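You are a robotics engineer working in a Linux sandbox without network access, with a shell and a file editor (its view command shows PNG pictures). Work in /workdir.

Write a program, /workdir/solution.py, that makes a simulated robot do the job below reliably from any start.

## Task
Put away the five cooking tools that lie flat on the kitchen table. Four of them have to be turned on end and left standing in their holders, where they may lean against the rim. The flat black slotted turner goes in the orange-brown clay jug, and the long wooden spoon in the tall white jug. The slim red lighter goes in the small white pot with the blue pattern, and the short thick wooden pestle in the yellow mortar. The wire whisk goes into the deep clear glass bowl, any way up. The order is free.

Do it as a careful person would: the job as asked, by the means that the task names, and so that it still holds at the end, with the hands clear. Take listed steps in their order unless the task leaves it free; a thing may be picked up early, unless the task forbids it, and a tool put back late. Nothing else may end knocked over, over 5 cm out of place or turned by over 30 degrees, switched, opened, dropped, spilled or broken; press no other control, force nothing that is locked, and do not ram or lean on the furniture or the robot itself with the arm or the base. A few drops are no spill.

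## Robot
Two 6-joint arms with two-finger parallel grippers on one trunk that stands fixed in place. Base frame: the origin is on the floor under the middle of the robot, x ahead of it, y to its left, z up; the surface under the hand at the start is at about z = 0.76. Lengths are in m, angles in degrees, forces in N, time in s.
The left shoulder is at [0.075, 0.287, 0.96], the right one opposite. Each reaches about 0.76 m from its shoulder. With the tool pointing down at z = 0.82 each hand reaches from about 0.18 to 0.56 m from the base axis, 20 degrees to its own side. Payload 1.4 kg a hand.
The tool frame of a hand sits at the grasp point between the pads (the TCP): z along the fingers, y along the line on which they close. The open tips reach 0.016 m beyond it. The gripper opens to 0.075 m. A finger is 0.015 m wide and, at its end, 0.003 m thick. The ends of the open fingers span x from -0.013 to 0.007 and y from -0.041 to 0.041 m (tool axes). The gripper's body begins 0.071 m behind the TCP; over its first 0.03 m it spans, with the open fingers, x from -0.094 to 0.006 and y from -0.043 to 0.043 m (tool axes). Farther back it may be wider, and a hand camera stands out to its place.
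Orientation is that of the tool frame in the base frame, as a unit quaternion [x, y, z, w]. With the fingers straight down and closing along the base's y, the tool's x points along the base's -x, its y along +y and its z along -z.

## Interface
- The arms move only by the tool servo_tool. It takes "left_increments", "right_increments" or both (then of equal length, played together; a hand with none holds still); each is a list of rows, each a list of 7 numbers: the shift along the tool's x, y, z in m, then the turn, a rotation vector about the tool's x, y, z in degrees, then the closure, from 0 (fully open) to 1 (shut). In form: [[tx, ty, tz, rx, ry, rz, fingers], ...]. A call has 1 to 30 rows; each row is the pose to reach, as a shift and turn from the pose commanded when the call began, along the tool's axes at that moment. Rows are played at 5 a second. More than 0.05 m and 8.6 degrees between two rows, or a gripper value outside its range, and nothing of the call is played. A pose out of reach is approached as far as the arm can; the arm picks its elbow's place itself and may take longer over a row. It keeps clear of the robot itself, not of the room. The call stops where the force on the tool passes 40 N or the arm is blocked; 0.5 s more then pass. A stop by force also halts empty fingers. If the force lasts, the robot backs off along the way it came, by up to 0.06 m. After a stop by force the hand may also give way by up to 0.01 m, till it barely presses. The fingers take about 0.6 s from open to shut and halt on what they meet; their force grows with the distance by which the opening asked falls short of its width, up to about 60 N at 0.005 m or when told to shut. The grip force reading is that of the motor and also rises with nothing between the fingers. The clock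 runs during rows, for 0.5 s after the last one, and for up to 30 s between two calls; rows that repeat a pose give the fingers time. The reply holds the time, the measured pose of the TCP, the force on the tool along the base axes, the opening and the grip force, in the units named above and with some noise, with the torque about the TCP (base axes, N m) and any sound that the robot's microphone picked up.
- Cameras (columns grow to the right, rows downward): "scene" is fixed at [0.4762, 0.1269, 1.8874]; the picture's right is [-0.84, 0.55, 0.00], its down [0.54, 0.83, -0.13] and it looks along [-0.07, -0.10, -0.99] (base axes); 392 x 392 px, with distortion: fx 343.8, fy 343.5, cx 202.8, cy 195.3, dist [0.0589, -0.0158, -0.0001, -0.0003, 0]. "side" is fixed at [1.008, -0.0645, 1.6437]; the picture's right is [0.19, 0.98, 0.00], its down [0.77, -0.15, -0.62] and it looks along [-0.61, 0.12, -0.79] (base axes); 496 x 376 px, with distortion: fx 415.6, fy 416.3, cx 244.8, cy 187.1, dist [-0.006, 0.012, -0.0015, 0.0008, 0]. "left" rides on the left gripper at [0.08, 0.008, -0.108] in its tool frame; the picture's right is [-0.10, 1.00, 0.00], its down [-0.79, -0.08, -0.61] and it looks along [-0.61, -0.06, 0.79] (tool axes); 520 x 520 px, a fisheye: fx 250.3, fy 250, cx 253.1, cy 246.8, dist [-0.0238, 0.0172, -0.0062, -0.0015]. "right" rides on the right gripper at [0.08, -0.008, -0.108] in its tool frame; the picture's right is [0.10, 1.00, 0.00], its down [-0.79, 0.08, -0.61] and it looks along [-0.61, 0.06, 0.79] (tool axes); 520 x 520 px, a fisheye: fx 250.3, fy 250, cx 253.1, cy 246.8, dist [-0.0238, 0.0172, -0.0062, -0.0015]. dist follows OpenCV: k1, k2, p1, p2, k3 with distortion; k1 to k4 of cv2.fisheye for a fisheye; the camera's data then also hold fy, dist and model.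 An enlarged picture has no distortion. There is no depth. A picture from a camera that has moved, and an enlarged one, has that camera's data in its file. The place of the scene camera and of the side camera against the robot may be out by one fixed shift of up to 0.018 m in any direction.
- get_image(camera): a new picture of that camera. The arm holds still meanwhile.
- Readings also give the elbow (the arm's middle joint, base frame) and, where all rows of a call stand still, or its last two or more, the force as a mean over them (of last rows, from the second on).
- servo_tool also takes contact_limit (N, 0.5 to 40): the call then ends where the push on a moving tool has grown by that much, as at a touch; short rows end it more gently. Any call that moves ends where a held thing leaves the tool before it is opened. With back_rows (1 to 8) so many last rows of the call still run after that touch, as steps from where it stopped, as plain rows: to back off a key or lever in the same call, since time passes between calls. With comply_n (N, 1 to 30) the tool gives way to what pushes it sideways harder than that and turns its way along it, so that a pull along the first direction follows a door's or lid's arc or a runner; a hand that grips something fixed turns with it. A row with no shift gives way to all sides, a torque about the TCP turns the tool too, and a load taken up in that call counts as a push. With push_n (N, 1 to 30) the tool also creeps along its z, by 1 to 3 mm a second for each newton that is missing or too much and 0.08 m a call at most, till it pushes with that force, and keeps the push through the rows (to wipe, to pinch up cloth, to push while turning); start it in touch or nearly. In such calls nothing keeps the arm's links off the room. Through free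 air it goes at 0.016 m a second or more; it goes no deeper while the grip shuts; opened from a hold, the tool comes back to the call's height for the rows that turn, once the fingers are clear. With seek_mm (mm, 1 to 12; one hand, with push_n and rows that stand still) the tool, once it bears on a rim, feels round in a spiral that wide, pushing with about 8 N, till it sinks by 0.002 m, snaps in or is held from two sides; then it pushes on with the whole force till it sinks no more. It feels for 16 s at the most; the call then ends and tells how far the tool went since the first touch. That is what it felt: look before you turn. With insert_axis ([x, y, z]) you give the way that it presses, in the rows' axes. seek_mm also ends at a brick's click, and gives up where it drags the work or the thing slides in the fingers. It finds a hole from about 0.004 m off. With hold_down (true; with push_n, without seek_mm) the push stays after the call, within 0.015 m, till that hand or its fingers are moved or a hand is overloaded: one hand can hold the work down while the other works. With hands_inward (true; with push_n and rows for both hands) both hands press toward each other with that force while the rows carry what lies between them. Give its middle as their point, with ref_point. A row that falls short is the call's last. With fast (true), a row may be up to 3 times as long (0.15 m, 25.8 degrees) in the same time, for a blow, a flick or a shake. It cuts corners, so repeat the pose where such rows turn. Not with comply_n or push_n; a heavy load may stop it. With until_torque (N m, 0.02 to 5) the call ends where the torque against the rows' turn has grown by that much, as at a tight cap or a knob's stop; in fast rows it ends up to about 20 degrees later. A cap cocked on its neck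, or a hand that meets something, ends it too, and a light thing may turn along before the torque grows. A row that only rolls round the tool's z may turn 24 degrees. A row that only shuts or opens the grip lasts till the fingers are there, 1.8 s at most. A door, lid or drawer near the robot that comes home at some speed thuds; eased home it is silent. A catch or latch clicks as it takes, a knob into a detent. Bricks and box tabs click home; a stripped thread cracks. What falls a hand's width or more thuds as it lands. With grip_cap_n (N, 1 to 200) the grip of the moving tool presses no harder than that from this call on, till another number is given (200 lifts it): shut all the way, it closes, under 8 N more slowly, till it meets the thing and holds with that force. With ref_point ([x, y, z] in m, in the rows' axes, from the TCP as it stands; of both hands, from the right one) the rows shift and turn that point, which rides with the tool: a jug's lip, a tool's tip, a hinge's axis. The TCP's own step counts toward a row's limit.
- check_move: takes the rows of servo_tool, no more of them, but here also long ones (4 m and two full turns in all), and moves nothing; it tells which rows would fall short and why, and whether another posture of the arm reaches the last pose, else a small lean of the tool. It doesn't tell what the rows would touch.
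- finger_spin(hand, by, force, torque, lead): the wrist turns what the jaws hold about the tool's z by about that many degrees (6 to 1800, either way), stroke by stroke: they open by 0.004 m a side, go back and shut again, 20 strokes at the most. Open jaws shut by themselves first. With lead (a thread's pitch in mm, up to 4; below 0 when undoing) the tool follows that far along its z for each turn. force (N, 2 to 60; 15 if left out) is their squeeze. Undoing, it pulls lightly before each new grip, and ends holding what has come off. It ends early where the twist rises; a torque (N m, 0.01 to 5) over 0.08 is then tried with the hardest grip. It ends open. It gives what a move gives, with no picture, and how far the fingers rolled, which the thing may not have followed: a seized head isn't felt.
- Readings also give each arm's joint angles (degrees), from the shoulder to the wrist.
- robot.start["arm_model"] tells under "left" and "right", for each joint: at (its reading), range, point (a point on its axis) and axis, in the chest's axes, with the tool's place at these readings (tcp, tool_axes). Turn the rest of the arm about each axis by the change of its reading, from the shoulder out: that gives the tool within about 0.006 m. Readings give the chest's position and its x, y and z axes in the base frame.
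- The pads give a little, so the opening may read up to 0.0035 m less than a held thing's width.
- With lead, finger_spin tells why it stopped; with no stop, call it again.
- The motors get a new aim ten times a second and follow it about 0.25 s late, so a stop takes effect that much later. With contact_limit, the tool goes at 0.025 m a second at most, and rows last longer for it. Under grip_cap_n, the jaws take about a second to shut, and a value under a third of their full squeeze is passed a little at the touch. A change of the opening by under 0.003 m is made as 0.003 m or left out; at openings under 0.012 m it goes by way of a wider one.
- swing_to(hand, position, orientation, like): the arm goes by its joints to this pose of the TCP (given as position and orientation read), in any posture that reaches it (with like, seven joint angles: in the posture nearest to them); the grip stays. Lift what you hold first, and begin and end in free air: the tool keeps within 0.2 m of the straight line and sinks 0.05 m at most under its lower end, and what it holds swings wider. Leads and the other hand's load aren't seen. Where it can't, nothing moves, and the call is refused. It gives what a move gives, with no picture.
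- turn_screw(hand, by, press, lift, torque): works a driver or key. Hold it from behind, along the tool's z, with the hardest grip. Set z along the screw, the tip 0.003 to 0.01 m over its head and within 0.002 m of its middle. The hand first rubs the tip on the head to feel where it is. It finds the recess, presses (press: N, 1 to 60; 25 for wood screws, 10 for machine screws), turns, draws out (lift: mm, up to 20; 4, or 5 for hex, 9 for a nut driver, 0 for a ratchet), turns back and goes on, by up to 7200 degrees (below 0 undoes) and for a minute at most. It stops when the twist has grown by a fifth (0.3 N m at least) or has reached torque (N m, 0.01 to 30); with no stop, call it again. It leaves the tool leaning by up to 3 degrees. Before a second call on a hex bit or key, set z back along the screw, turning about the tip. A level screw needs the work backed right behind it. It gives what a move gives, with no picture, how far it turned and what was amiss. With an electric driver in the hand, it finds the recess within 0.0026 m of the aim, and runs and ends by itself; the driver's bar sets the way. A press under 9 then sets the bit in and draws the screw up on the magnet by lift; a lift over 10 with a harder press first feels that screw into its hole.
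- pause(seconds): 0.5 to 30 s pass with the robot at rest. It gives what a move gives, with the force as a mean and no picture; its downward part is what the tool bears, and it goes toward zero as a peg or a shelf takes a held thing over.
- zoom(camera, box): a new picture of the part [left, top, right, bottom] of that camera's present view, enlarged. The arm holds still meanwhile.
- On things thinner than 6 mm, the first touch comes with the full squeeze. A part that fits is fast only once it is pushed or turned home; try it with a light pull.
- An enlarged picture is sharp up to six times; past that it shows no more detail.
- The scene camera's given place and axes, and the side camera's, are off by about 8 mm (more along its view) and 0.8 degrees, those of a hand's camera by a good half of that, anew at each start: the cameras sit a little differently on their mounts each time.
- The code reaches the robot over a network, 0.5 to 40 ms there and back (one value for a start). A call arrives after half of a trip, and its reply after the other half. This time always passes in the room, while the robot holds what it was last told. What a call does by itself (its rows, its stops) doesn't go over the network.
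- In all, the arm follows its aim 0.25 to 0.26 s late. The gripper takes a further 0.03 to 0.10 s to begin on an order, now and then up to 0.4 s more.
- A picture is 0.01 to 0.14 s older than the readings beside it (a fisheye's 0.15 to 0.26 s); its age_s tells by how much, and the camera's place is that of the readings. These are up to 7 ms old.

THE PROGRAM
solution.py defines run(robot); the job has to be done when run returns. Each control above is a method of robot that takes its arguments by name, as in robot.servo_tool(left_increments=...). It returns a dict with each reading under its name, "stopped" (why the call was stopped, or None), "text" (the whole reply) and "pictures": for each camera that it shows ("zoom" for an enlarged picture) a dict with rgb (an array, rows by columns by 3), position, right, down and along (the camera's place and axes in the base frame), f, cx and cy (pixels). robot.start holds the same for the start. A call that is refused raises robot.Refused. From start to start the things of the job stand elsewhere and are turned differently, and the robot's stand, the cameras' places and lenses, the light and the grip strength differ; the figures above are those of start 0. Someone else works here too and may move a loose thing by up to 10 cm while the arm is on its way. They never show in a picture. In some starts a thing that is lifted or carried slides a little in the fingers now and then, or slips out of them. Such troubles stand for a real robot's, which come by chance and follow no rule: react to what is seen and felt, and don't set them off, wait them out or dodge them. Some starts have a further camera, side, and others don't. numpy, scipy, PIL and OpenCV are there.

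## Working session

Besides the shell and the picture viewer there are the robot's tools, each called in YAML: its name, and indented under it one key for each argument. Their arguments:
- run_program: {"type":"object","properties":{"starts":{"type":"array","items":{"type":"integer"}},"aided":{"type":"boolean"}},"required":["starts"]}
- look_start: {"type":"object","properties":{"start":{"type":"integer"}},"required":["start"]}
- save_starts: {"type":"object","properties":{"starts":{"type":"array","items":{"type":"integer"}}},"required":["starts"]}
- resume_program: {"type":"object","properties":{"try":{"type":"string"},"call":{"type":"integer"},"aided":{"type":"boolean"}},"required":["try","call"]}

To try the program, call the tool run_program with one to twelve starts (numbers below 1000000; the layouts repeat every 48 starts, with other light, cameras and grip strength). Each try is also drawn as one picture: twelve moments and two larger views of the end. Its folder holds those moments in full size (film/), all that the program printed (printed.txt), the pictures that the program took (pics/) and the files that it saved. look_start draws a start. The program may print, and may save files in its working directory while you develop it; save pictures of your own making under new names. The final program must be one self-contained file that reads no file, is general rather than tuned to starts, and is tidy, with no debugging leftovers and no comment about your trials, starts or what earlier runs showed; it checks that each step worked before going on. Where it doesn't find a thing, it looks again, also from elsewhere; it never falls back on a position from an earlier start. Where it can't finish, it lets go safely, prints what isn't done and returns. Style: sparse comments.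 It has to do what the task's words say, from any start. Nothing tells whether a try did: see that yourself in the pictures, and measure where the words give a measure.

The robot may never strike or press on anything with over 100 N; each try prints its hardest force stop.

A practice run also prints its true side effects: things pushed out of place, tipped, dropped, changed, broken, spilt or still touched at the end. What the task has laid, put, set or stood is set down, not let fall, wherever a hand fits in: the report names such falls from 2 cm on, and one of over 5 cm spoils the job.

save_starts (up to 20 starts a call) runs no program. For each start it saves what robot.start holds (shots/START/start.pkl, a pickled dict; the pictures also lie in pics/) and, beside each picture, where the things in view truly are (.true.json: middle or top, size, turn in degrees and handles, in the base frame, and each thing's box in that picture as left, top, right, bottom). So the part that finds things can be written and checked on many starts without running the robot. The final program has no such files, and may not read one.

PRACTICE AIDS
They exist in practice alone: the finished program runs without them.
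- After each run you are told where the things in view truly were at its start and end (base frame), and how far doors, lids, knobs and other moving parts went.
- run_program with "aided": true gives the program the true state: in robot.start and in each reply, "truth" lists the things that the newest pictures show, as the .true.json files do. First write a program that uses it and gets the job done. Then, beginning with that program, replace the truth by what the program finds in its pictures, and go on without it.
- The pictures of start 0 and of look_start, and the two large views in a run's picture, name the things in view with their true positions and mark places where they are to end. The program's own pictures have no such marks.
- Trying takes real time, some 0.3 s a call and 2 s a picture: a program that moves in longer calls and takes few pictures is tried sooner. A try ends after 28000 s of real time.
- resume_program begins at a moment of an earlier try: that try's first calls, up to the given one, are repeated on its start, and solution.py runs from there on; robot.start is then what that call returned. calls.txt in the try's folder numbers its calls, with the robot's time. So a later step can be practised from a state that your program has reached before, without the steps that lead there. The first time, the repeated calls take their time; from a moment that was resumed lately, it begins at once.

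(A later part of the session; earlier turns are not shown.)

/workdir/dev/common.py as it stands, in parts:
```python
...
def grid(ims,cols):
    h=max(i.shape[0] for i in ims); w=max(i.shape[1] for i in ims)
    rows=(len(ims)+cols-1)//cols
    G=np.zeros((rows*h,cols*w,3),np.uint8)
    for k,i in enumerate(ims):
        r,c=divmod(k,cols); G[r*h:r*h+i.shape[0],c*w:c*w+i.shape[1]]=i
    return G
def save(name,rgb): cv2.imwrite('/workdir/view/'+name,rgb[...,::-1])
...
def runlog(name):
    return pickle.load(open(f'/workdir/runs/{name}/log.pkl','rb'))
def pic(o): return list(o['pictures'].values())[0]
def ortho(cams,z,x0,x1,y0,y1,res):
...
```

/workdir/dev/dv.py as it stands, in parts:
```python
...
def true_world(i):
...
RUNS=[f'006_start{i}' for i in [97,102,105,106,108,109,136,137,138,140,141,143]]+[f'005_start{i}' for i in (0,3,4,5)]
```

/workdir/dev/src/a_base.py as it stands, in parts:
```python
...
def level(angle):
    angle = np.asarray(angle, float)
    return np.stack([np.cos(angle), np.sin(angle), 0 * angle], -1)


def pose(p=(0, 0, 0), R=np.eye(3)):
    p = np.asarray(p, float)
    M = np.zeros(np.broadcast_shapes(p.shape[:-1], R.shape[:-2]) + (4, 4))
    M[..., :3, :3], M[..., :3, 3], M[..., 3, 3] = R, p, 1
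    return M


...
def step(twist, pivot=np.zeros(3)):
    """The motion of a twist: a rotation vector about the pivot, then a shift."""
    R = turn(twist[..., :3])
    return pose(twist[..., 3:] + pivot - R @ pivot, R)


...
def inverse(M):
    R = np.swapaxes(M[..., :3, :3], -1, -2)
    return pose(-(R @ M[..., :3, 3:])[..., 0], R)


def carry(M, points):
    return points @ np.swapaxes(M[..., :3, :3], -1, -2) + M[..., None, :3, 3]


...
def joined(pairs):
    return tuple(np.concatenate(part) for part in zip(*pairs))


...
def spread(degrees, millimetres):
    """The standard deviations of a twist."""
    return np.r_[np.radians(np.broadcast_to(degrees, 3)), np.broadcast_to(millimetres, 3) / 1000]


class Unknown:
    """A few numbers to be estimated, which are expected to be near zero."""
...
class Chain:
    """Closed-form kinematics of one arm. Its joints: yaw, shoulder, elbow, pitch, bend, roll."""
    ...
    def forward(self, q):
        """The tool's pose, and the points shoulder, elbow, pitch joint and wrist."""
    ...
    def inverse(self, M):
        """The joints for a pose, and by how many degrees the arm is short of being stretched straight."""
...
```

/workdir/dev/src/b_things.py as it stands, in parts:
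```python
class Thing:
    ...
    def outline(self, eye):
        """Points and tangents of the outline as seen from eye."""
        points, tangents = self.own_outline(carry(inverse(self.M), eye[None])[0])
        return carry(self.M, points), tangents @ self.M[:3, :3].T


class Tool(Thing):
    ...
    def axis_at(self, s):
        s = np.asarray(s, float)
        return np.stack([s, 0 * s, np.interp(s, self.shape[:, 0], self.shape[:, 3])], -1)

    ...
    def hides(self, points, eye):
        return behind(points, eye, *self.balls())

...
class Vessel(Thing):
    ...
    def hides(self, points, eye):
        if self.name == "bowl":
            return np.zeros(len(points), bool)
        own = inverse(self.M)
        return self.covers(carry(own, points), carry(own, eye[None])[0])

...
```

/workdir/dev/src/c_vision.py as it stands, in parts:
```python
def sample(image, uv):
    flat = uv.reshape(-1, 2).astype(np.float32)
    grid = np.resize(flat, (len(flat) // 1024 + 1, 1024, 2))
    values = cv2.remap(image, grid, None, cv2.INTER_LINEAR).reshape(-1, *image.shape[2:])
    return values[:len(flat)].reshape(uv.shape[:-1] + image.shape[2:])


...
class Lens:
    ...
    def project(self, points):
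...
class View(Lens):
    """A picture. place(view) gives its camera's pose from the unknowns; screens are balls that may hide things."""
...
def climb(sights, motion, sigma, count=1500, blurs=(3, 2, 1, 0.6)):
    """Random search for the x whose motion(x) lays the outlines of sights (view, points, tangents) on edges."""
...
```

View /workdir/start0/pics/000_side.png

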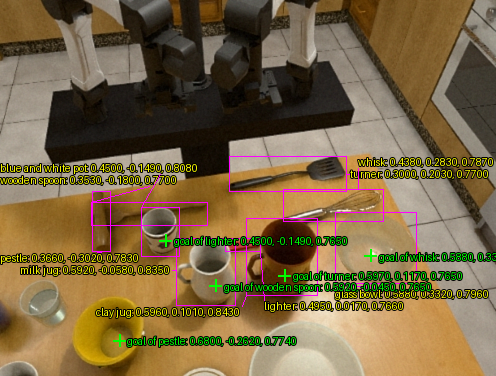

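```bash
cd /workdir/dev; cat t6.py t7.py; ls /workdir/view | head -80; ls /workdir/runs /workdir/runs/006_start97; cat /workdir/shots/0/pics/*side*.true.json | head -c 3000
```

```text
from t4 import *
outer=np.array([[5,39,16.5],[5,41,14],[5,43,0],[5,45,-10],[5,61,-52],[5,61,-60]],float)/1000
inner=np.array([[3,37.5,16],[-8,37.5,13],[-20,37.5,0],[-45,37.5,-20],[-75,37.5,-45]],float)/1000
def pts(poly):
    P=[];T=[];Wt=[]
    for k,(a,b) in enumerate(zip(poly,poly[1:])):
        n=max(2,int(np.linalg.norm(b-a)/0.002))
        for t in (np.arange(n)+.5)/n:
            w=np.zeros(len(poly)); w[k]=1-t; w[k+1]=t
            P.append(a+t*(b-a));T.append(unit(b-a));Wt.append(w)
    return np.array(P),np.array(T),np.array(Wt)
V=[]
for i in range(60):
    s=load(i)
    for h in('left','right'):
        v=View(s['pictures'][h]); M=np.linalg.inv(H4(s[h+'_position'],Rot.from_quat(s[h+'_orientation']).as_matrix()))@H4(v.p,v.R); v.p0,v.R0=M[:3,3],M[:3,:3]; V.append(v)
for it in range(5):
    Po,To,Wo=pts(outer);Pi,Ti,Wi=pts(inner); m=np.array([1,-1,1])
    P=np.r_[Po,Po*m,Pi,Pi*m];T=np.r_[To,To*m,Ti,Ti*m]
    no,ni=len(outer),len(inner); H=np.eye(2*no+ni)*1e5; g=np.zeros(2*no+ni); xs=[]
    for v in V:
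        v.p,v.R=v.p0,v.R0
        x,s,e=register(v,np.array([0.08,0,-0.108])+0*v.p,P,T,sp=0.005,sr=0.05,span=5) if it==0 else (0,0,0)
        A=cv2.GaussianBlur(edge_field(v.log,1.0,0.05),(0,0),1.2); v.p,v.R=v.p0,v.R0
        uv,n=v.normals(P,T); J=np.stack([(v.project(P-e*1e-5)-uv)/1e-5 for e in v.R.T],-1)
        gr=np.arange(-0.012,0.0121,0.001); G=np.stack(np.meshgrid(gr,gr,gr[::3]),-1).reshape(-1,3)
        sc=(sample(A,uv+np.einsum('nij,kj->kni',J,G))*np.stack([n[:,0]**2-n[:,1]**2,2*n[:,0]*n[:,1]],-1)).sum((1,2))
        v.p=v.p0+v.R@G[sc.argmax()]
        for reach in [4,3,2,2]:
            uv,n=v.normals(P,T); Jp=np.stack([dot(v.project(P+e*1e-5)-uv,n)/1e-5 for e in np.eye(3)],-1)
            d,w=v.edges(uv,n,reach); v.p=v.p-np.linalg.solve(Jp.T@(w[:,None]*Jp)+np.eye(3)*1e4,Jp.T@(w*d))
        d,w=v.edges(*v.normals(P,T),4); w=w/(1+d*d/4)
        B=np.zeros((len(P),2*no+ni)); a=len(Po); b=len(Pi)
        B[:a,:no]=Wo*Jp[:a,1:2]; B[a:2*a,:no]=-Wo*Jp[a:2*a,1:2]; B[:2*a,no:2*no]=np.r_[Wo,Wo]*Jp[:2*a,2:3]*(np.arange(no)<2); B[2*a:,2*no:]=np.r_[Wi,Wi]*Jp[2*a:,0:1]
        H+=B.T@(w[:,None]*B); g+=B.T@(w*d); xs.append(np.r_[v.p-v.p0,w.mean()/1000])
    dx=np.linalg.solve(H,g); xs=np.array(xs); med=np.median(xs,0)
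    outer[:,1]+=dx[:no]; outer[:,2]+=dx[no:2*no]; inner[:,0]+=dx[2*no:]
    outer[:,[0,2]]-=med[[0,2]]; inner[:,[0,2]]-=med[[0,2]]
    print(med*1000,xs.std(0)*1000,np.percentile(xs[:,3],5)*1000)
print(outer*1000,inner*1000)
XS=pickle.load(open('X.pkl','rb'))[0]
st,LOG=runlog('004_start0'); ch=Chain(st['arm_model']['left'],np.array(st['chest position'])); ims=[]
W=true_world(0); v=View(st['pictures']['scene']); O=outlines(W,v.p); p0,R0=v.p.copy(),v.R.copy()
register(v,np.array([0.5,0,0.8]),np.vstack([a for a,b in O.values()]),np.vstack([b for a,b in O.values()]),sp=0.02,span=3)
for n,t,k,o in LOG:
    if n=='servo_tool': last=o
    if n=='zoom' and t=='gripper' and k['camera']=='scene' and len(ims)<2:
        z=View(pic(o)); z.p,z.R=v.p,v.R; p,R,_=ch.forward(np.delete(last['left_joint angles'],2)+XS['qleft'])
        A,Z=np.meshgrid(np.arange(-0.12,0.12,0.0005),np.arange(-0.30,0.04,0.0005),indexing='ij')
        Q=np.stack([0*A-0.044,A,Z],-1) if not ims else np.stack([A,0*A,Z],-1)
        im=(255*(sample(z.rgb,z.project(p+Q@R.T))/255)**0.6).astype(np.uint8); print((z.p-p)@R)
        for y in range(0,im.shape[0],40):
            for x in range(0,im.shape[1],40): cv2.circle(im,(x,y),2,(255,0,0) if x==600 or y==240 else (0,0,255),-1)
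        ims.append(im)
ims.append(cv2.resize(draw(V[-1],P)[300:900,100:950],(680,480)))
save('g.png',grid(ims,3))
from dv import *
st=load(0); ch=Chain(st['arm_model']['left'],np.array(st['chest position']))
def frame(z, x):
    z = unit(z); x = unit(np.array(x, float) - z * dot(z, np.array(x, float)))
    return np.stack([x, np.cross(z, x), z], -1)
Q=[[-75,0,85,65,90,0]]
for p,z,x in [((0.32,0.30,1.02),(0.3,-0.1,-1),(-1,0,0)),((0.42,0.22,1.02),(0.3,-0.1,-1),(0,1,0)),((0.44,0.10,1.03),(0.35,-0.2,-1),(-0.5,-1,0)),((0.50,0.10,1.08),(1,-0.35,-0.9),(0,0,-1)),((0.38,0.02,1.05),(0.8,0.15,-1),(0,0,-1)),((0.26,0.33,1.08),(0.7,-0.75,-0.55),(0,0,-1))]:
    q,m=ch.inverse(np.array(p),frame(z,x)); print(q.round(),m); Q.append(q.round())
Q.append(Q[0]); Q=np.array(Q)
for a,b in zip(Q,Q[1:]):
    p,R,pts=ch.forward(a+(b-a)*np.linspace(0,1,30)[:,None]); print(p[:,2].min().round(3)*1000,(p+R@[0.086,0,-0.113])[:,2].min()*1000,p[:,0].min()*1000,pts[:,1,0].min()*1000)
g.png
g2.png
/workdir/runs:
004_start0
005_start0
005_start3
005_start4
005_start5
006_start102
006_start105
006_start106
006_start108
006_start109
006_start136
006_start137
006_start138
006_start140
006_start141
006_start143
006_start97

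/workdir/runs/006_start97:
calls.txt
film
film.png
log.pkl
pics
printed.txt
solution.py
{"time_s": 0.0, "things": [{"name": "pestle", "centre": [0.366, -0.302, 0.783], "size": [0.038, 0.038, 0.17], "yaw": -84.0, "tilt": 87, "foot_top_z": [0.753, 0.812], "box": [92, 191, 110, 251]}, {"name": "mortar", "top": [0.68, -0.262, 0.774], "size": [0.05, 0.05], "yaw": 76.0}, {"name": "turner", "centre": [0.3, 0.203, 0.77], "size": [0.327, 0.077, 0.019], "yaw": 94.0, "tilt": 0, "foot_top_z": [0.76, 0.779], "handles": [[0.307, 0.098, 0.769]], "box": [229, 156, 346, 191]}, {"name": "clay jug", "top": [0.597, 0.117, 0.765], "size": [0.062, 0.062], "yaw": 176.0}, {"name": "wooden spoon", "centre": [0.353, -0.18, 0.77], "size": [0.299, 0.048, 0.016], "yaw": -91.0, "tilt": 10, "foot_top_z": [0.754, 0.786], "handles": [[0.354, -0.121, 0.77]], "box": [91, 202, 207, 225]}, {"name": "milk jug", "top": [0.592, -0.045, 0.765], "size": [0.056, 0.056], "yaw": -90.0}, {"name": "lighter", "centre": [0.495, 0.017, 0.766], "size": [0.022, 0.012, 0.132], "yaw": 0.0, "tilt": 90, "foot_top_z": [0.76, 0.772], "box": [225, 238, 260, 251]}, {"name": "lighter pot", "top": [0.45, -0.149, 0.765], "size": [0.05, 0.05], "yaw": -119.0}, {"name": "whisk", "centre": [0.438, 0.283, 0.787], "size": [0.289, 0.056, 0.053], "yaw": 94.0, "tilt": 0, "foot_top_z": [0.76, 0.813], "handles": [[0.445, 0.203, 0.774]], "box": [283, 189, 383, 221]}, {"name": "glass bowl", "centre": [0.588, 0.332, 0.796], "size": [0.184, 0.184, 0.072], "yaw": -178.0, "tilt": 0, "foot_top_z": [0.76, 0.832], "box": [335, 212, 416, 283]}, {"name": "blue and white pot", "centre": [0.45, -0.149, 0.808], "size": [0.08, 0.076, 0.095], "yaw": -119.0, "tilt": 0, "foot_top_z": [0.76, 0.855], "box": [141, 207, 179, 256]}, {"name": "clay jug", "centre": [0.596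, 0.101, 0.843], "size": [0.116, 0.142, 0.166], "yaw": 176.0, "tilt": 0, "foot_top_z": [0.76, 0.926], "box": [246, 218, 317, 295]}, {"name": "milk jug", "centre": [0.592, -0.058, 0.835], "size": [0.123, 0.094, 0.151], "yaw": -90.0, "tilt": 0, "foot_top_z": [0.76, 0.911], "box": [176, 238, 235, 305]}]}
```

```bash
cd /workdir/dev; cat > t9.py <<'E'
from dv import *
ims=[]
for r in ['006_start97','006_start137','006_start105','006_start143']:
    st,LOG=runlog(r)
    ims.append(ortho([pic(o) for n,t,k,o in LOG if n=='zoom' and t=='tile'],0.77,0.18,0.9,-0.58,0.58,0.0015))
save('a.png',grid(ims,2))
st,LOG=runlog('006_start97')
P=[pic(o)['rgb'] for n,t,k,o in LOG if t=='calib' and n=='get_image']
save('b.png',grid(P[:6],3))
E
python3 t9.py
```

```text
(no output)
```

View /workdir/view/a.png

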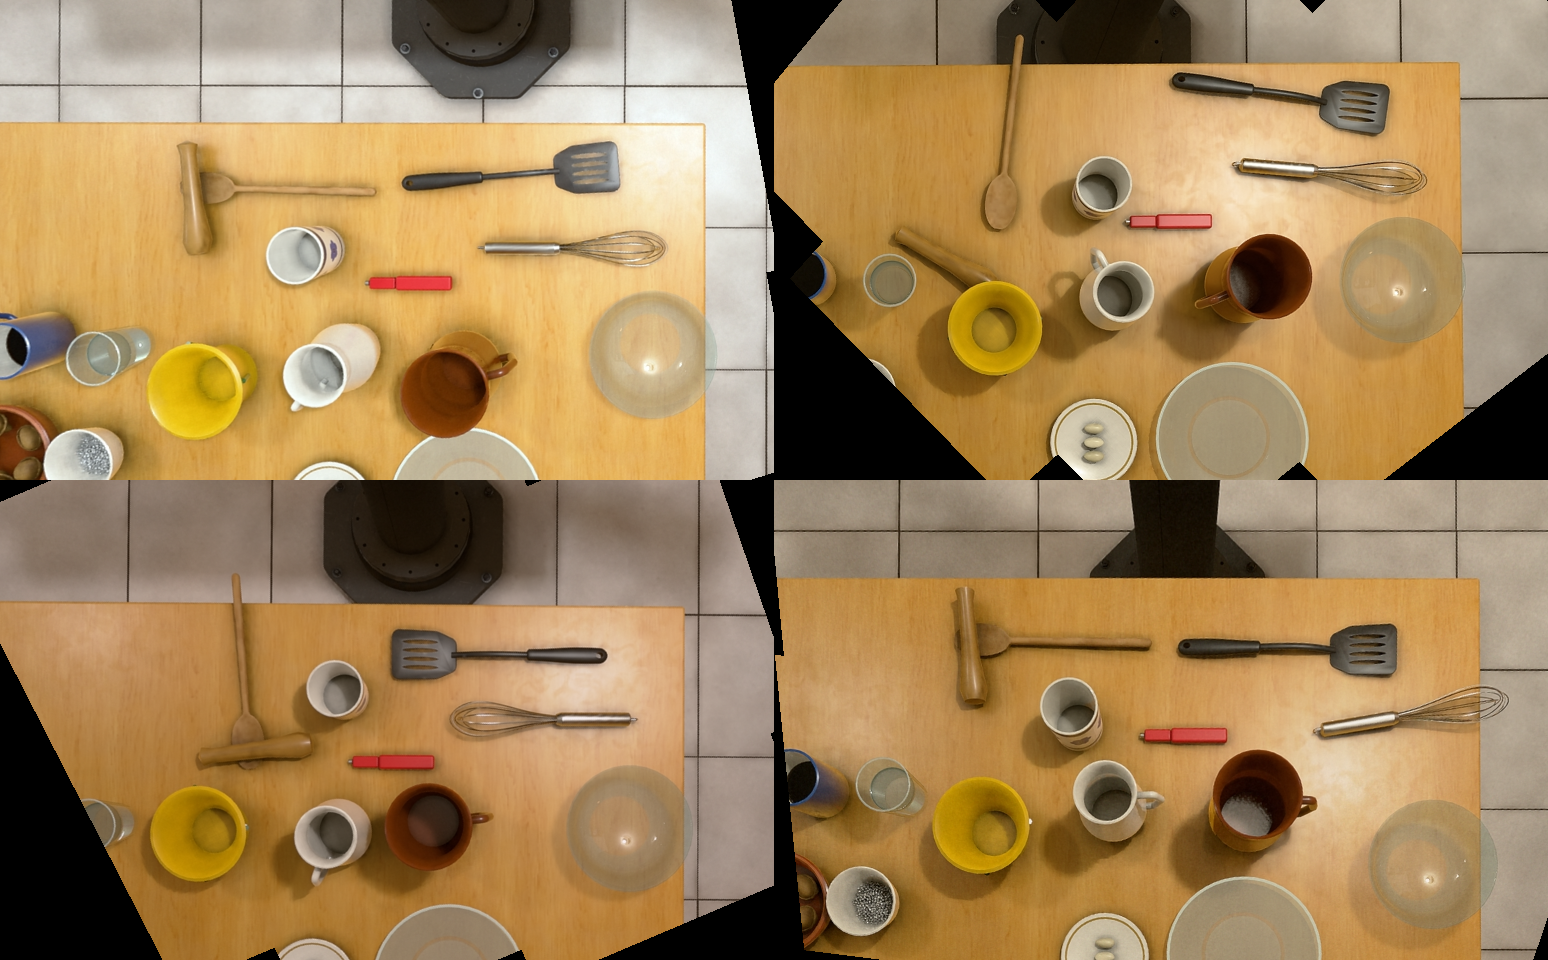

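View /workdir/view/b.png

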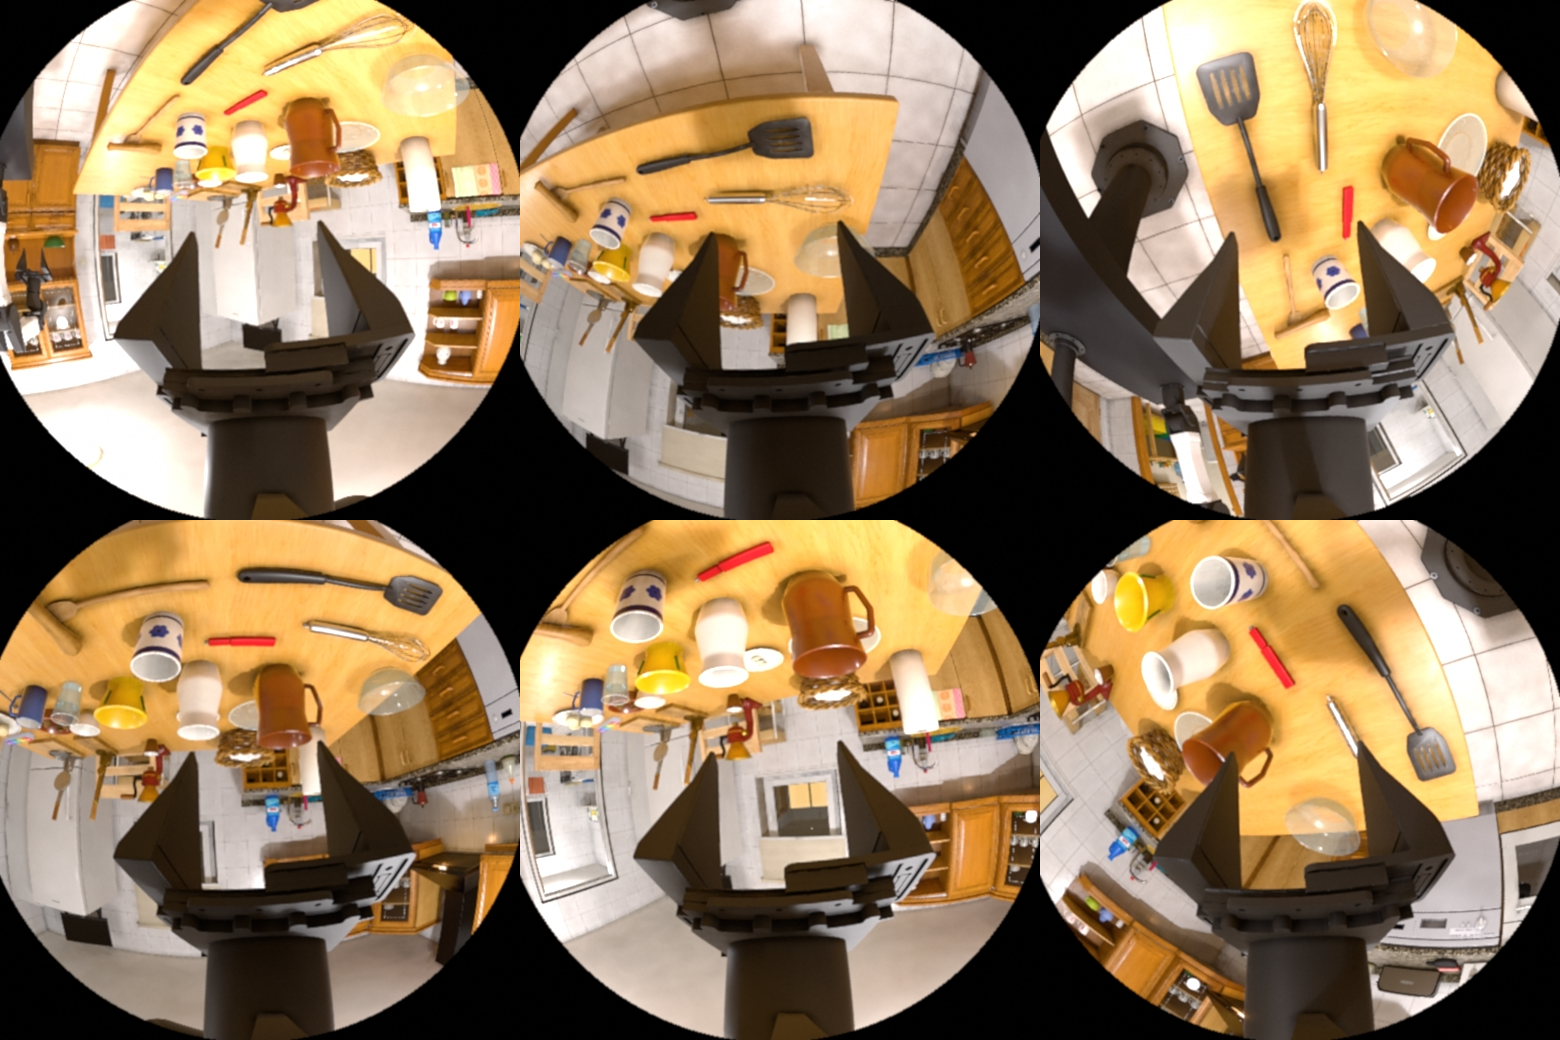

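```bash
cd /workdir/dev; cat > t9.py <<'E'
from dv import *
A=np.array([[1/3,1/3,1/3],[1,-1,0],[0,1,-1]]).T
S={}
for r in RUNS:
    i=int(r.split('start')[1]); st,LOG=runlog(r); W=true_world(i)
    cam=Unknown(spread(1,12))
    V=[View(pic(o),lambda v:v.given@step(cam.x),[cam],spread(0,0)) for n,t,k,o in LOG if n=='zoom' and t=='tile']
    T=list(W.values())
    x=climb([(v,*joined([v.outline(t,T) for t in T])) for v in V],lambda x:step(x,np.array([.5,0,.8])),spread((0.3,0.3,1),(20,20,10)),blurs=(8,5,3,1))
    M=step(x,np.array([.5,0,.8]))
    for t in T: t.M=M@t.M
    fit(V,T,{t.name:t.slack for t in T},reaches=(6,4,3,2))
    g=np.stack(np.meshgrid(np.linspace(.38,.72,30),np.linspace(-.4,.4,40),[TABLE]),-1).reshape(-1,3)
    tab=[]
    for v in V:
        uv=v.project(g); ok=sample(v.valid,uv)>.99; tab.append(sample(v.soft,uv)[ok])
    ref=np.median(np.concatenate(tab),0)
    print(i,ref@A,[ (np.median(t,0)-ref).mean().round(2) for t in tab if len(t)>50])
    for t in T:
        for v in V:
            if t.name in TOOLS: P=carry(t.M,t.axis_at(np.linspace(.03,.97,30)*t.length))
            else: P=carry(t.M,t.centre+(t.rim-0.008)*level(np.linspace(0,6.28,30)))
            uv=v.project(P); ok=sample(v.valid,uv)>.99
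            for o in T:
                if o is not t: ok&=~o.hides(P,v.eye)
            S.setdefault(t.name,[]).append((sample(v.soft,uv)[ok]-ref)@A)
    S.setdefault('table',[]).append((np.concatenate(tab)-ref)@A)
for n,c in S.items():
    c=np.concatenate(c); print(n,np.percentile(c,[10,50,90],axis=0).T.tolist() if 0 else [np.percentile(c[:,k],[5,25,50,75,95]).round(2).tolist() for k in range(3)])
E
time python3 t9.py
```

```text
97 [5.24 0.2  0.46] [np.float32(-0.01), np.float32(0.02), np.float32(0.08), np.float32(-0.06), np.float32(-0.02), np.float32(0.05)]
102 [5.08 0.26 0.5 ] [np.float32(-0.08), np.float32(-0.0), np.float32(0.24), np.float32(-0.13), np.float32(-0.03), np.float32(0.19)]
105 [4.99 0.28 0.47] [np.float32(-0.02), np.float32(-0.0), np.float32(0.23), np.float32(-0.09), np.float32(-0.09), np.float32(0.17)]
106 [4.98 0.28 0.58] [np.float32(-0.07), np.float32(0.04), np.float32(0.16), np.float32(-0.1), np.float32(-0.01), np.float32(0.09)]
108 [4.97 0.25 0.45] [np.float32(-0.08), np.float32(0.06), np.float32(0.17), np.float32(-0.14), np.float32(-0.01), np.float32(0.1)]
109 [5.16 0.25 0.42] [np.float32(-0.12), np.float32(0.06), np.float32(0.05), np.float32(-0.2), np.float32(0.05), np.float32(0.04)]
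136 [4.97 0.29 0.47] [np.float32(-0.15), np.float32(0.08), np.float32(0.09), np.float32(-0.19), np.float32(0.03), np.float32(0.07)]
137 [5.05 0.24 0.45] [np.float32(-0.08), np.float32(0.12), np.float32(0.15), np.float32(-0.11), np.float32(-0.02), np.float32(0.05)]
138 [5.13 0.25 0.42] [np.float32(-0.08), np.float32(0.09), np.float32(0.11), np.float32(-0.1), np.float32(0.02), np.float32(0.05)]
140 [5.07 0.21 0.49] [np.float32(-0.04), np.float32(0.02), np.float32(0.2), np.float32(-0.08), np.float32(-0.06), np.float32(0.1)]
141 [4.97 0.26 0.48] [np.float32(-0.11), np.float32(0.02), np.float32(0.18), np.float32(-0.14), np.float32(-0.05), np.float32(0.14)]
143 [5.03 0.26 0.49] [np.float32(-0.05), np.float32(-0.0), np.float32(0.18), np.float32(-0.07), np.float32(-0.02), np.float32(0.24)]
0 [4.94 0.27 0.59] [np.float32(-0.04), np.float32(0.01), np.float32(0.19), np.float32(-0.07), np.float32(-0.03), np.float32(0.09)]
3 [5.02 0.25 0.56] [np.float32(-0.01), np.float32(0.04), np.float32(0.27), np.float32(-0.09), np.float32(-0.07), np.float32(0.13)]
4 [4.89 0.28 0.54] [np.float32(-0.05), np.float32(0.03), np.float32(0.19), np.float32(-0.1), np.float32(-0.05), np.float32(0.1)]
5 [4.97 0.31 0.72] [np.float32(-0.04), np.float32(-0.0), np.float32(0.15), np.float32(-0.07), np.float32(-0.02), np.float32(0.1)]
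clay jug [[-1.35, -1.14, -1.01, -0.87, -0.32], [-0.12, 0.32, 0.35, 0.37, 0.4], [-0.36, -0.08, 0.17, 0.32, 0.46]]
white jug [[-0.78, -0.53, -0.14, 0.22, 0.35], [-0.22, -0.2, -0.18, -0.16, -0.14], [-0.48, -0.4, -0.34, -0.27, -0.21]]
pot [[-0.56, -0.22, 0.01, 0.19, 0.34], [-0.22, -0.21, -0.19, -0.17, -0.14], [-0.53, -0.41, -0.36, -0.3, -0.23]]
mortar [[-0.54, -0.46, -0.39, -0.3, -0.16], [-0.04, -0.03, -0.02, -0.01, 0.01], [0.76, 1.09, 1.21, 1.28, 1.38]]
bowl [[-0.11, -0.06, -0.0, 0.07, 0.17], [-0.22, -0.1, -0.09, -0.07, -0.03], [-0.33, -0.24, -0.17, -0.09, -0.01]]
turner [[-0.78, -0.54, -0.28, -0.09, 0.03], [-0.23, -0.22, -0.2, -0.17, -0.12], [-0.54, -0.45, -0.4, -0.35, -0.27]]
spoon [[-0.52, -0.16, -0.1, -0.06, 0.02], [-0.01, 0.0, 0.01, 0.02, 0.06], [-0.18, -0.1, -0.03, 0.01, 0.1]]
whisk [[-0.51, -0.17, 0.05, 0.24, 0.43], [-0.22, -0.18, -0.11, -0.04, 0.02], [-0.48, -0.38, -0.3, -0.17, 0.04]]
pestle [[-0.33, -0.21, -0.14, -0.06, 0.12], [-0.07, -0.03, -0.0, 0.01, 0.03], [-0.27, -0.13, -0.04, 0.05, 0.2]]
lighter [[-0.51, -0.34, -0.24, -0.06, 0.1], [0.19, 0.4, 0.68, 0.83, 1.1], [-0.62, -0.52, -0.45, -0.4, -0.35]]
table [[-0.71, -0.18, -0.01, 0.12, 0.32], [-0.16, -0.06, -0.0, 0.03, 0.11], [-0.36, -0.19, -0.03, 0.1, 0.4]]
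real	0m55.531s
user	0m56.890s
sys	0m4.692s
```

```bash
cd /workdir/dev; python3 - <<'E'
from dv import *
st,LOG=runlog('006_start97')
for n,t,k,o in LOG[:14]:
    print(n,t,{a:(b if not isinstance(b,list) or len(b)<5 else len(b)) for a,b in k.items()})
    if n in('zoom','get_image'): print({a:b for a,b in pic(o).items() if a!='rgb'})
print(LOG[0][3]['text'])
print([k for k in st])
print(st['text'][:1500])
for h in ('left','right'):
    p=st['pictures'][h]; M=pose(st[h+'_position'],Rot.from_quat(st[h+'_orientation']).as_matrix())
    print((inverse(M)@Lens(p).given).round(4).tolist())
E
cat /workdir/runs/006_start97/printed.txt; head -20 /workdir/runs/006_start97/calls.txt
```

```text
servo_tool  {'left_increments': 21}
servo_tool  {'right_increments': 12}
get_image tile {'camera': 'scene'}
{'position': array([0.45, 0.33, 1.86]), 'right': array([-0.98, -0.18,  0.  ]), 'down': array([-0.17,  0.94, -0.28]), 'along': array([ 0.05, -0.27, -0.96]), 'f': 360.9, 'cx': 202.8, 'cy': 195.3, 'fy': 360.5, 'dist': array([ 0.06, -0.02, -0.  , -0.  ,  0.  ]), 'model': 'radial', 'age_s': 0.033}
zoom tile {'camera': 'scene', 'box': [185.06356860748207, 28.6888193471394, 327.246136601867, 170.87138734152433]}
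{'position': array([0.45, 0.33, 1.86]), 'right': array([-0.98, -0.18,  0.  ]), 'down': array([-0.17,  0.94, -0.28]), 'along': array([ 0.05, -0.27, -0.96]), 'f': 1001.0, 'cx': 49.1, 'cy': 458.2, 'age_s': 0.063}
zoom tile {'camera': 'scene', 'box': [159.40669365138598, 121.35660757003912, 320.17736126960364, 282.1272751882568]}
{'position': array([0.45, 0.33, 1.86]), 'right': array([-0.98, -0.18,  0.  ]), 'down': array([-0.17,  0.94, -0.28]), 'along': array([ 0.05, -0.27, -0.96]), 'f': 882.2, 'cx': 106.3, 'cy': 180.2, 'age_s': 0.093}
zoom tile {'camera': 'scene', 'box': [137.18577649174568, 225.03598955445523, 304.14978693729046, 392.0]}
{'position': array([0.45, 0.33, 1.86]), 'right': array([-0.98, -0.18,  0.  ]), 'down': array([-0.17,  0.94, -0.28]), 'along': array([ 0.05, -0.27, -0.96]), 'f': 850.8, 'cx': 154.1, 'cy': -67.5, 'age_s': 0.077}
zoom tile {'camera': 'scene', 'box': [92.91474421220347, 15.027579708317958, 232.36473545978754, 154.47757095590202]}
{'position': array([0.45, 0.33, 1.86]), 'right': array([-0.98, -0.18,  0.  ]), 'down': array([-0.17,  0.94, -0.28]), 'along': array([ 0.05, -0.27, -0.96]), 'f': 1019.3, 'cx': 308.4, 'cy': 504.7, 'age_s': 0.097}
zoom tile {'camera': 'scene', 'box': [60.35330909273772, 105.70811997284353, 217.20470577871856, 262.5595166588244]}
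{'position': array([0.45, 0.33, 1.86]), 'right': array([-0.98, -0.18,  0.  ]), 'down': array([-0.17,  0.94, -0.28]), 'along': array([ 0.05, -0.27, -0.96]), 'f': 903.4, 'cx': 354.5, 'cy': 223.6, 'age_s': 0.07}
zoom tile {'camera': 'scene', 'box': [28.25297255514758, 221.35832395447414, 190.83955915481675, 383.94491055414335]}
{'position': array([0.45, 0.33, 1.86]), 'right': array([-0.98, -0.18,  0.  ]), 'down': array([-0.17,  0.94, -0.28]), 'along': array([ 0.05, -0.27, -0.96]), 'f': 882.2, 'cx': 420.8, 'cy': -63.1, 'age_s': 0.033}
zoom side {'camera': 'side', 'box': [76.762809751107, 130.96282108969393, 321.79998866141307, 376.0]}
{'position': array([ 1.08, -0.61,  1.94]), 'right': array([0.72, 0.7 , 0.  ]), 'down': array([ 0.54, -0.56, -0.63]), 'along': array([-0.44,  0.45, -0.78]), 'f': 767.4, 'cx': 317.8, 'cy': 85.5, 'age_s': 0.083}
zoom side {'camera': 'side', 'box': [189.89606725595195, 63.142130641092265, 406.95626000248467, 280.202323387625]}
{'position': array([ 1.08, -0.61,  1.94]), 'right': array([0.72, 0.7 , 0.  ]), 'down': array([ 0.54, -0.56, -0.63]), 'along': array([-0.44,  0.45, -0.78]), 'f': 867.8, 'cx': 155.1, 'cy': 213.9, 'age_s': 0.056}
servo_tool calib {'left_increments': 17}
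get_image calib {'camera': 'left'}
{'position': array([0.25, 0.36, 1.08]), 'right': array([ 0.69,  0.72, -0.  ]), 'down': array([ 0., -0.,  1.]), 'along': array([ 0.72, -0.69, -0.  ]), 'f': 250.3, 'cx': 253.1, 'cy': 246.8, 'fy': 250.0, 'dist': array([-0.02,  0.02, -0.01, -0.  ]), 'model': 'fisheye', 'age_s': 0.165}
servo_tool calib {'left_increments': 8}
time_s: 4.8
left_position: [0.1474, 0.6264, 1.0692]
left_orientation: [-0.593, 0.767, 0.151, 0.195]
left_ft_force: [0.2, -3.4, -3.4]
left_wrist_torque: [0.02, 0.06, 0.08]
left_opening: 0.0749
left_finger_force: 0.0
left_joint angles: [-75.0, 0.3, 0.0, 85.6, 65.5, 90.2, 0.3]
left_elbow: [0.066, 0.3211, 1.2239]
right_position: [0.2632, -0.4656, 1.0216]
right_orientation: [0.0, 1.0, -0.006, -0.001]
right_ft_force: [1.0, 0.5, 0.8]
right_wrist_torque: [0.0, 0.0, 0.03]
right_opening: 0.0749
right_finger_force: 0.0
right_joint angles: [-33.5, 5.8, 0.0, 89.0, 84.8, 90.6, -33.5]
right_elbow: [0.0989, -0.3258, 1.223]
left joints allow a turn about the tool's z of: [120.0, -120.0]
chest position: [-0.0, 0.0001, 0.9599]
chest axes: [[1.0, 0.0, 0.0], [0.0, 1.0, 0.0], [0.0, 0.0, 1.0]]
['stopped', 'text', 'time_s', 'left_position', 'left_orientation', 'left_ft_force', 'left_wrist_torque', 'left_opening', 'left_finger_force', 'left_joint angles', 'left_elbow', 'right_position', 'right_orientation', 'right_ft_force', 'right_wrist_torque', 'right_opening', 'right_finger_force', 'right_joint angles', 'right_elbow', 'chest position', 'chest axes', 'pictures', 'arm_model']
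time_s: 0.0
left_position: [0.2572, 0.0948, 1.0227]
left_orientation: [0.002, 1.0, 0.002, 0.003]
left_ft_force: [0.0, 0.3, 0.6]
left_wrist_torque: [0.02, 0.03, -0.04]
left_opening: 0.0749
left_finger_force: 0.2
left_joint angles: [40.6, 10.4, 0.0, 83.4, 86.1, 90.4, 40.5]
left_elbow: [0.111, 0.256, 1.2199]
right_position: [0.263, -0.4657, 1.0217]
right_orientation: [0.0, 1.0, -0.006, -0.001]
right_ft_force: [0.1, 0.0, 0.0]
right_wrist_torque: [-0.04, -0.03, 0.01]
right_opening: 0.0749
right_finger_force: 0.1
right_joint angles: [-33.5, 5.8, 0.0, 89.0, 84.8, 90.6, -33.5]
right_elbow: [0.0989, -0.3258, 1.223]
chest position: [-0.0, 0.0001, 0.9599]
chest axes: [[1.0, -0.0002, 0.0], [0.0002, 1.0, 0.0], [0.0, 0.0, 1.0]]
[[-0.0967, -0.7865, -0.61, 0.0787], [0.9953, -0.0767, -0.0589, 0.0076], [-0.0004, -0.6128, 0.7902, -0.1084], [0.0, 0.0, 0.0, 1.0]]
[[0.0975, -0.7861, -0.6104, 0.0798], [0.9952, 0.0769, 0.0599, -0.0082], [-0.0001, -0.6133, 0.7898, -0.1086], [0.0, 0.0, 0.0, 1.0]]
1 4.8 s servo_tool
2 7.7 s servo_tool
3 7.8 s get_image
4 7.8 s zoom
5 7.8 s zoom
6 7.9 s zoom
7 7.9 s zoom
8 7.9 s zoom
9 8.0 s zoom
10 8.0 s zoom
11 8.0 s zoom
12 12.0 s servo_tool
13 12.0 s get_image
14 14.2 s servo_tool
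15 14.2 s get_image
16 17.5 s servo_tool
17 17.6 s get_image
18 21.3 s servo_tool
19 21.3 s get_image
20 23.1 s servo_tool
```

```bash
cd /workdir/dev; python3 - <<'E'
from dv import *
np.set_printoptions(precision=2)
for r in RUNS[:3]:
  st,LOG=runlog(r)
  for h in ('left','right'):
    ch=Chain(st['arm_model'][h],np.array(st['chest position']))
    X=[];Y=[];Z=[];ref=None
    for n,t,k,o in [('servo_tool','',{},st),('get_image','',{'camera':h},{'pictures':{h:st['pictures'][h]}})]+LOG:
        if n=='servo_tool': last=o
        if n=='get_image' and k['camera']==h:
            M=pose(last[h+'_position'],Rot.from_quat(last[h+'_orientation']).as_matrix()); q=np.delete(last[h+'_joint angles'],2)
            m=inverse(M)@Lens(pic(o)).given; m2=inverse(ch.forward(q)[0])@Lens(pic(o)).given
            if ref is None: ref=m[:3,:3]
            X.append(np.r_[m[:3,3]*1000,np.degrees(Rot.from_matrix(m[:3,:3]@ref.T).as_rotvec())]); Y.append(np.r_[m2[:3,3]*1000,np.degrees(Rot.from_matrix(m2[:3,:3]@ref.T).as_rotvec())]); Z.append(ch.inverse(M)[0]-q)
    print(h,np.mean(X,0),np.std(X,0),'|',np.mean(Y,0),np.std(Y,0),np.abs(Z).max(0))
print(pic(LOG[-2][3])['position'].tolist(), ch.tool, ch.base, ch.offset, ch.upper, ch.fore, ch.link)
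E
```

```text
left [  78.83    7.85 -107.88    0.01    0.01    0.09] [0.38 0.8  0.41 0.05 0.02 0.06] | [  78.66    7.74 -108.04    0.01    0.      0.11] [0.53 0.88 0.39 0.04 0.04 0.06] [0.04 0.11 0.29 0.2  0.09 0.09]
right [  79.43   -7.79 -108.68    0.04    0.08    0.05] [0.26 0.34 0.14 0.04 0.06 0.05] | [  79.43   -8.   -108.65   -0.01    0.08    0.02] [0.35 0.33 0.16 0.04 0.05 0.02] [0.07 0.09 0.13 0.15 0.12 0.12]
left [  79.94    8.01 -108.5     0.07   -0.03    0.07] [0.22 0.33 0.21 0.06 0.07 0.04] | [  80.02    8.12 -108.31    0.07   -0.06    0.07] [0.27 0.32 0.13 0.07 0.08 0.05] [0.08 0.13 0.13 0.1  0.1  0.05]
right [  79.65   -7.63 -108.24    0.12   -0.04   -0.02] [0.17 0.34 0.22 0.07 0.06 0.06] | [  79.56   -7.61 -108.19    0.11   -0.01    0.01] [0.27 0.22 0.26 0.05 0.07 0.04] [0.07 0.13 0.17 0.15 0.14 0.12]
left [  80.09    7.48 -108.53   -0.02   -0.08    0.06] [0.43 0.26 0.22 0.07 0.05 0.05] | [  80.12    7.52 -108.54   -0.06   -0.06    0.07] [0.51 0.31 0.25 0.04 0.04 0.03] [0.06 0.1  0.17 0.14 0.18 0.19]
right [  79.76   -7.67 -108.41    0.02    0.03    0.05] [0.33 0.18 0.05 0.03 0.04 0.04] | [  79.67   -7.7  -108.42    0.03    0.06    0.06] [0.24 0.17 0.27 0.04 0.03 0.04] [0.07 0.1  0.12 0.11 0.11 0.11]
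[0.3577, -0.0501, 1.1314] [0.04 0.   0.17] [ 0.06 -0.3   0.96] 0.020014244927051346 0.26395698513204774 0.25227673297393083 0.07397443574559968
```

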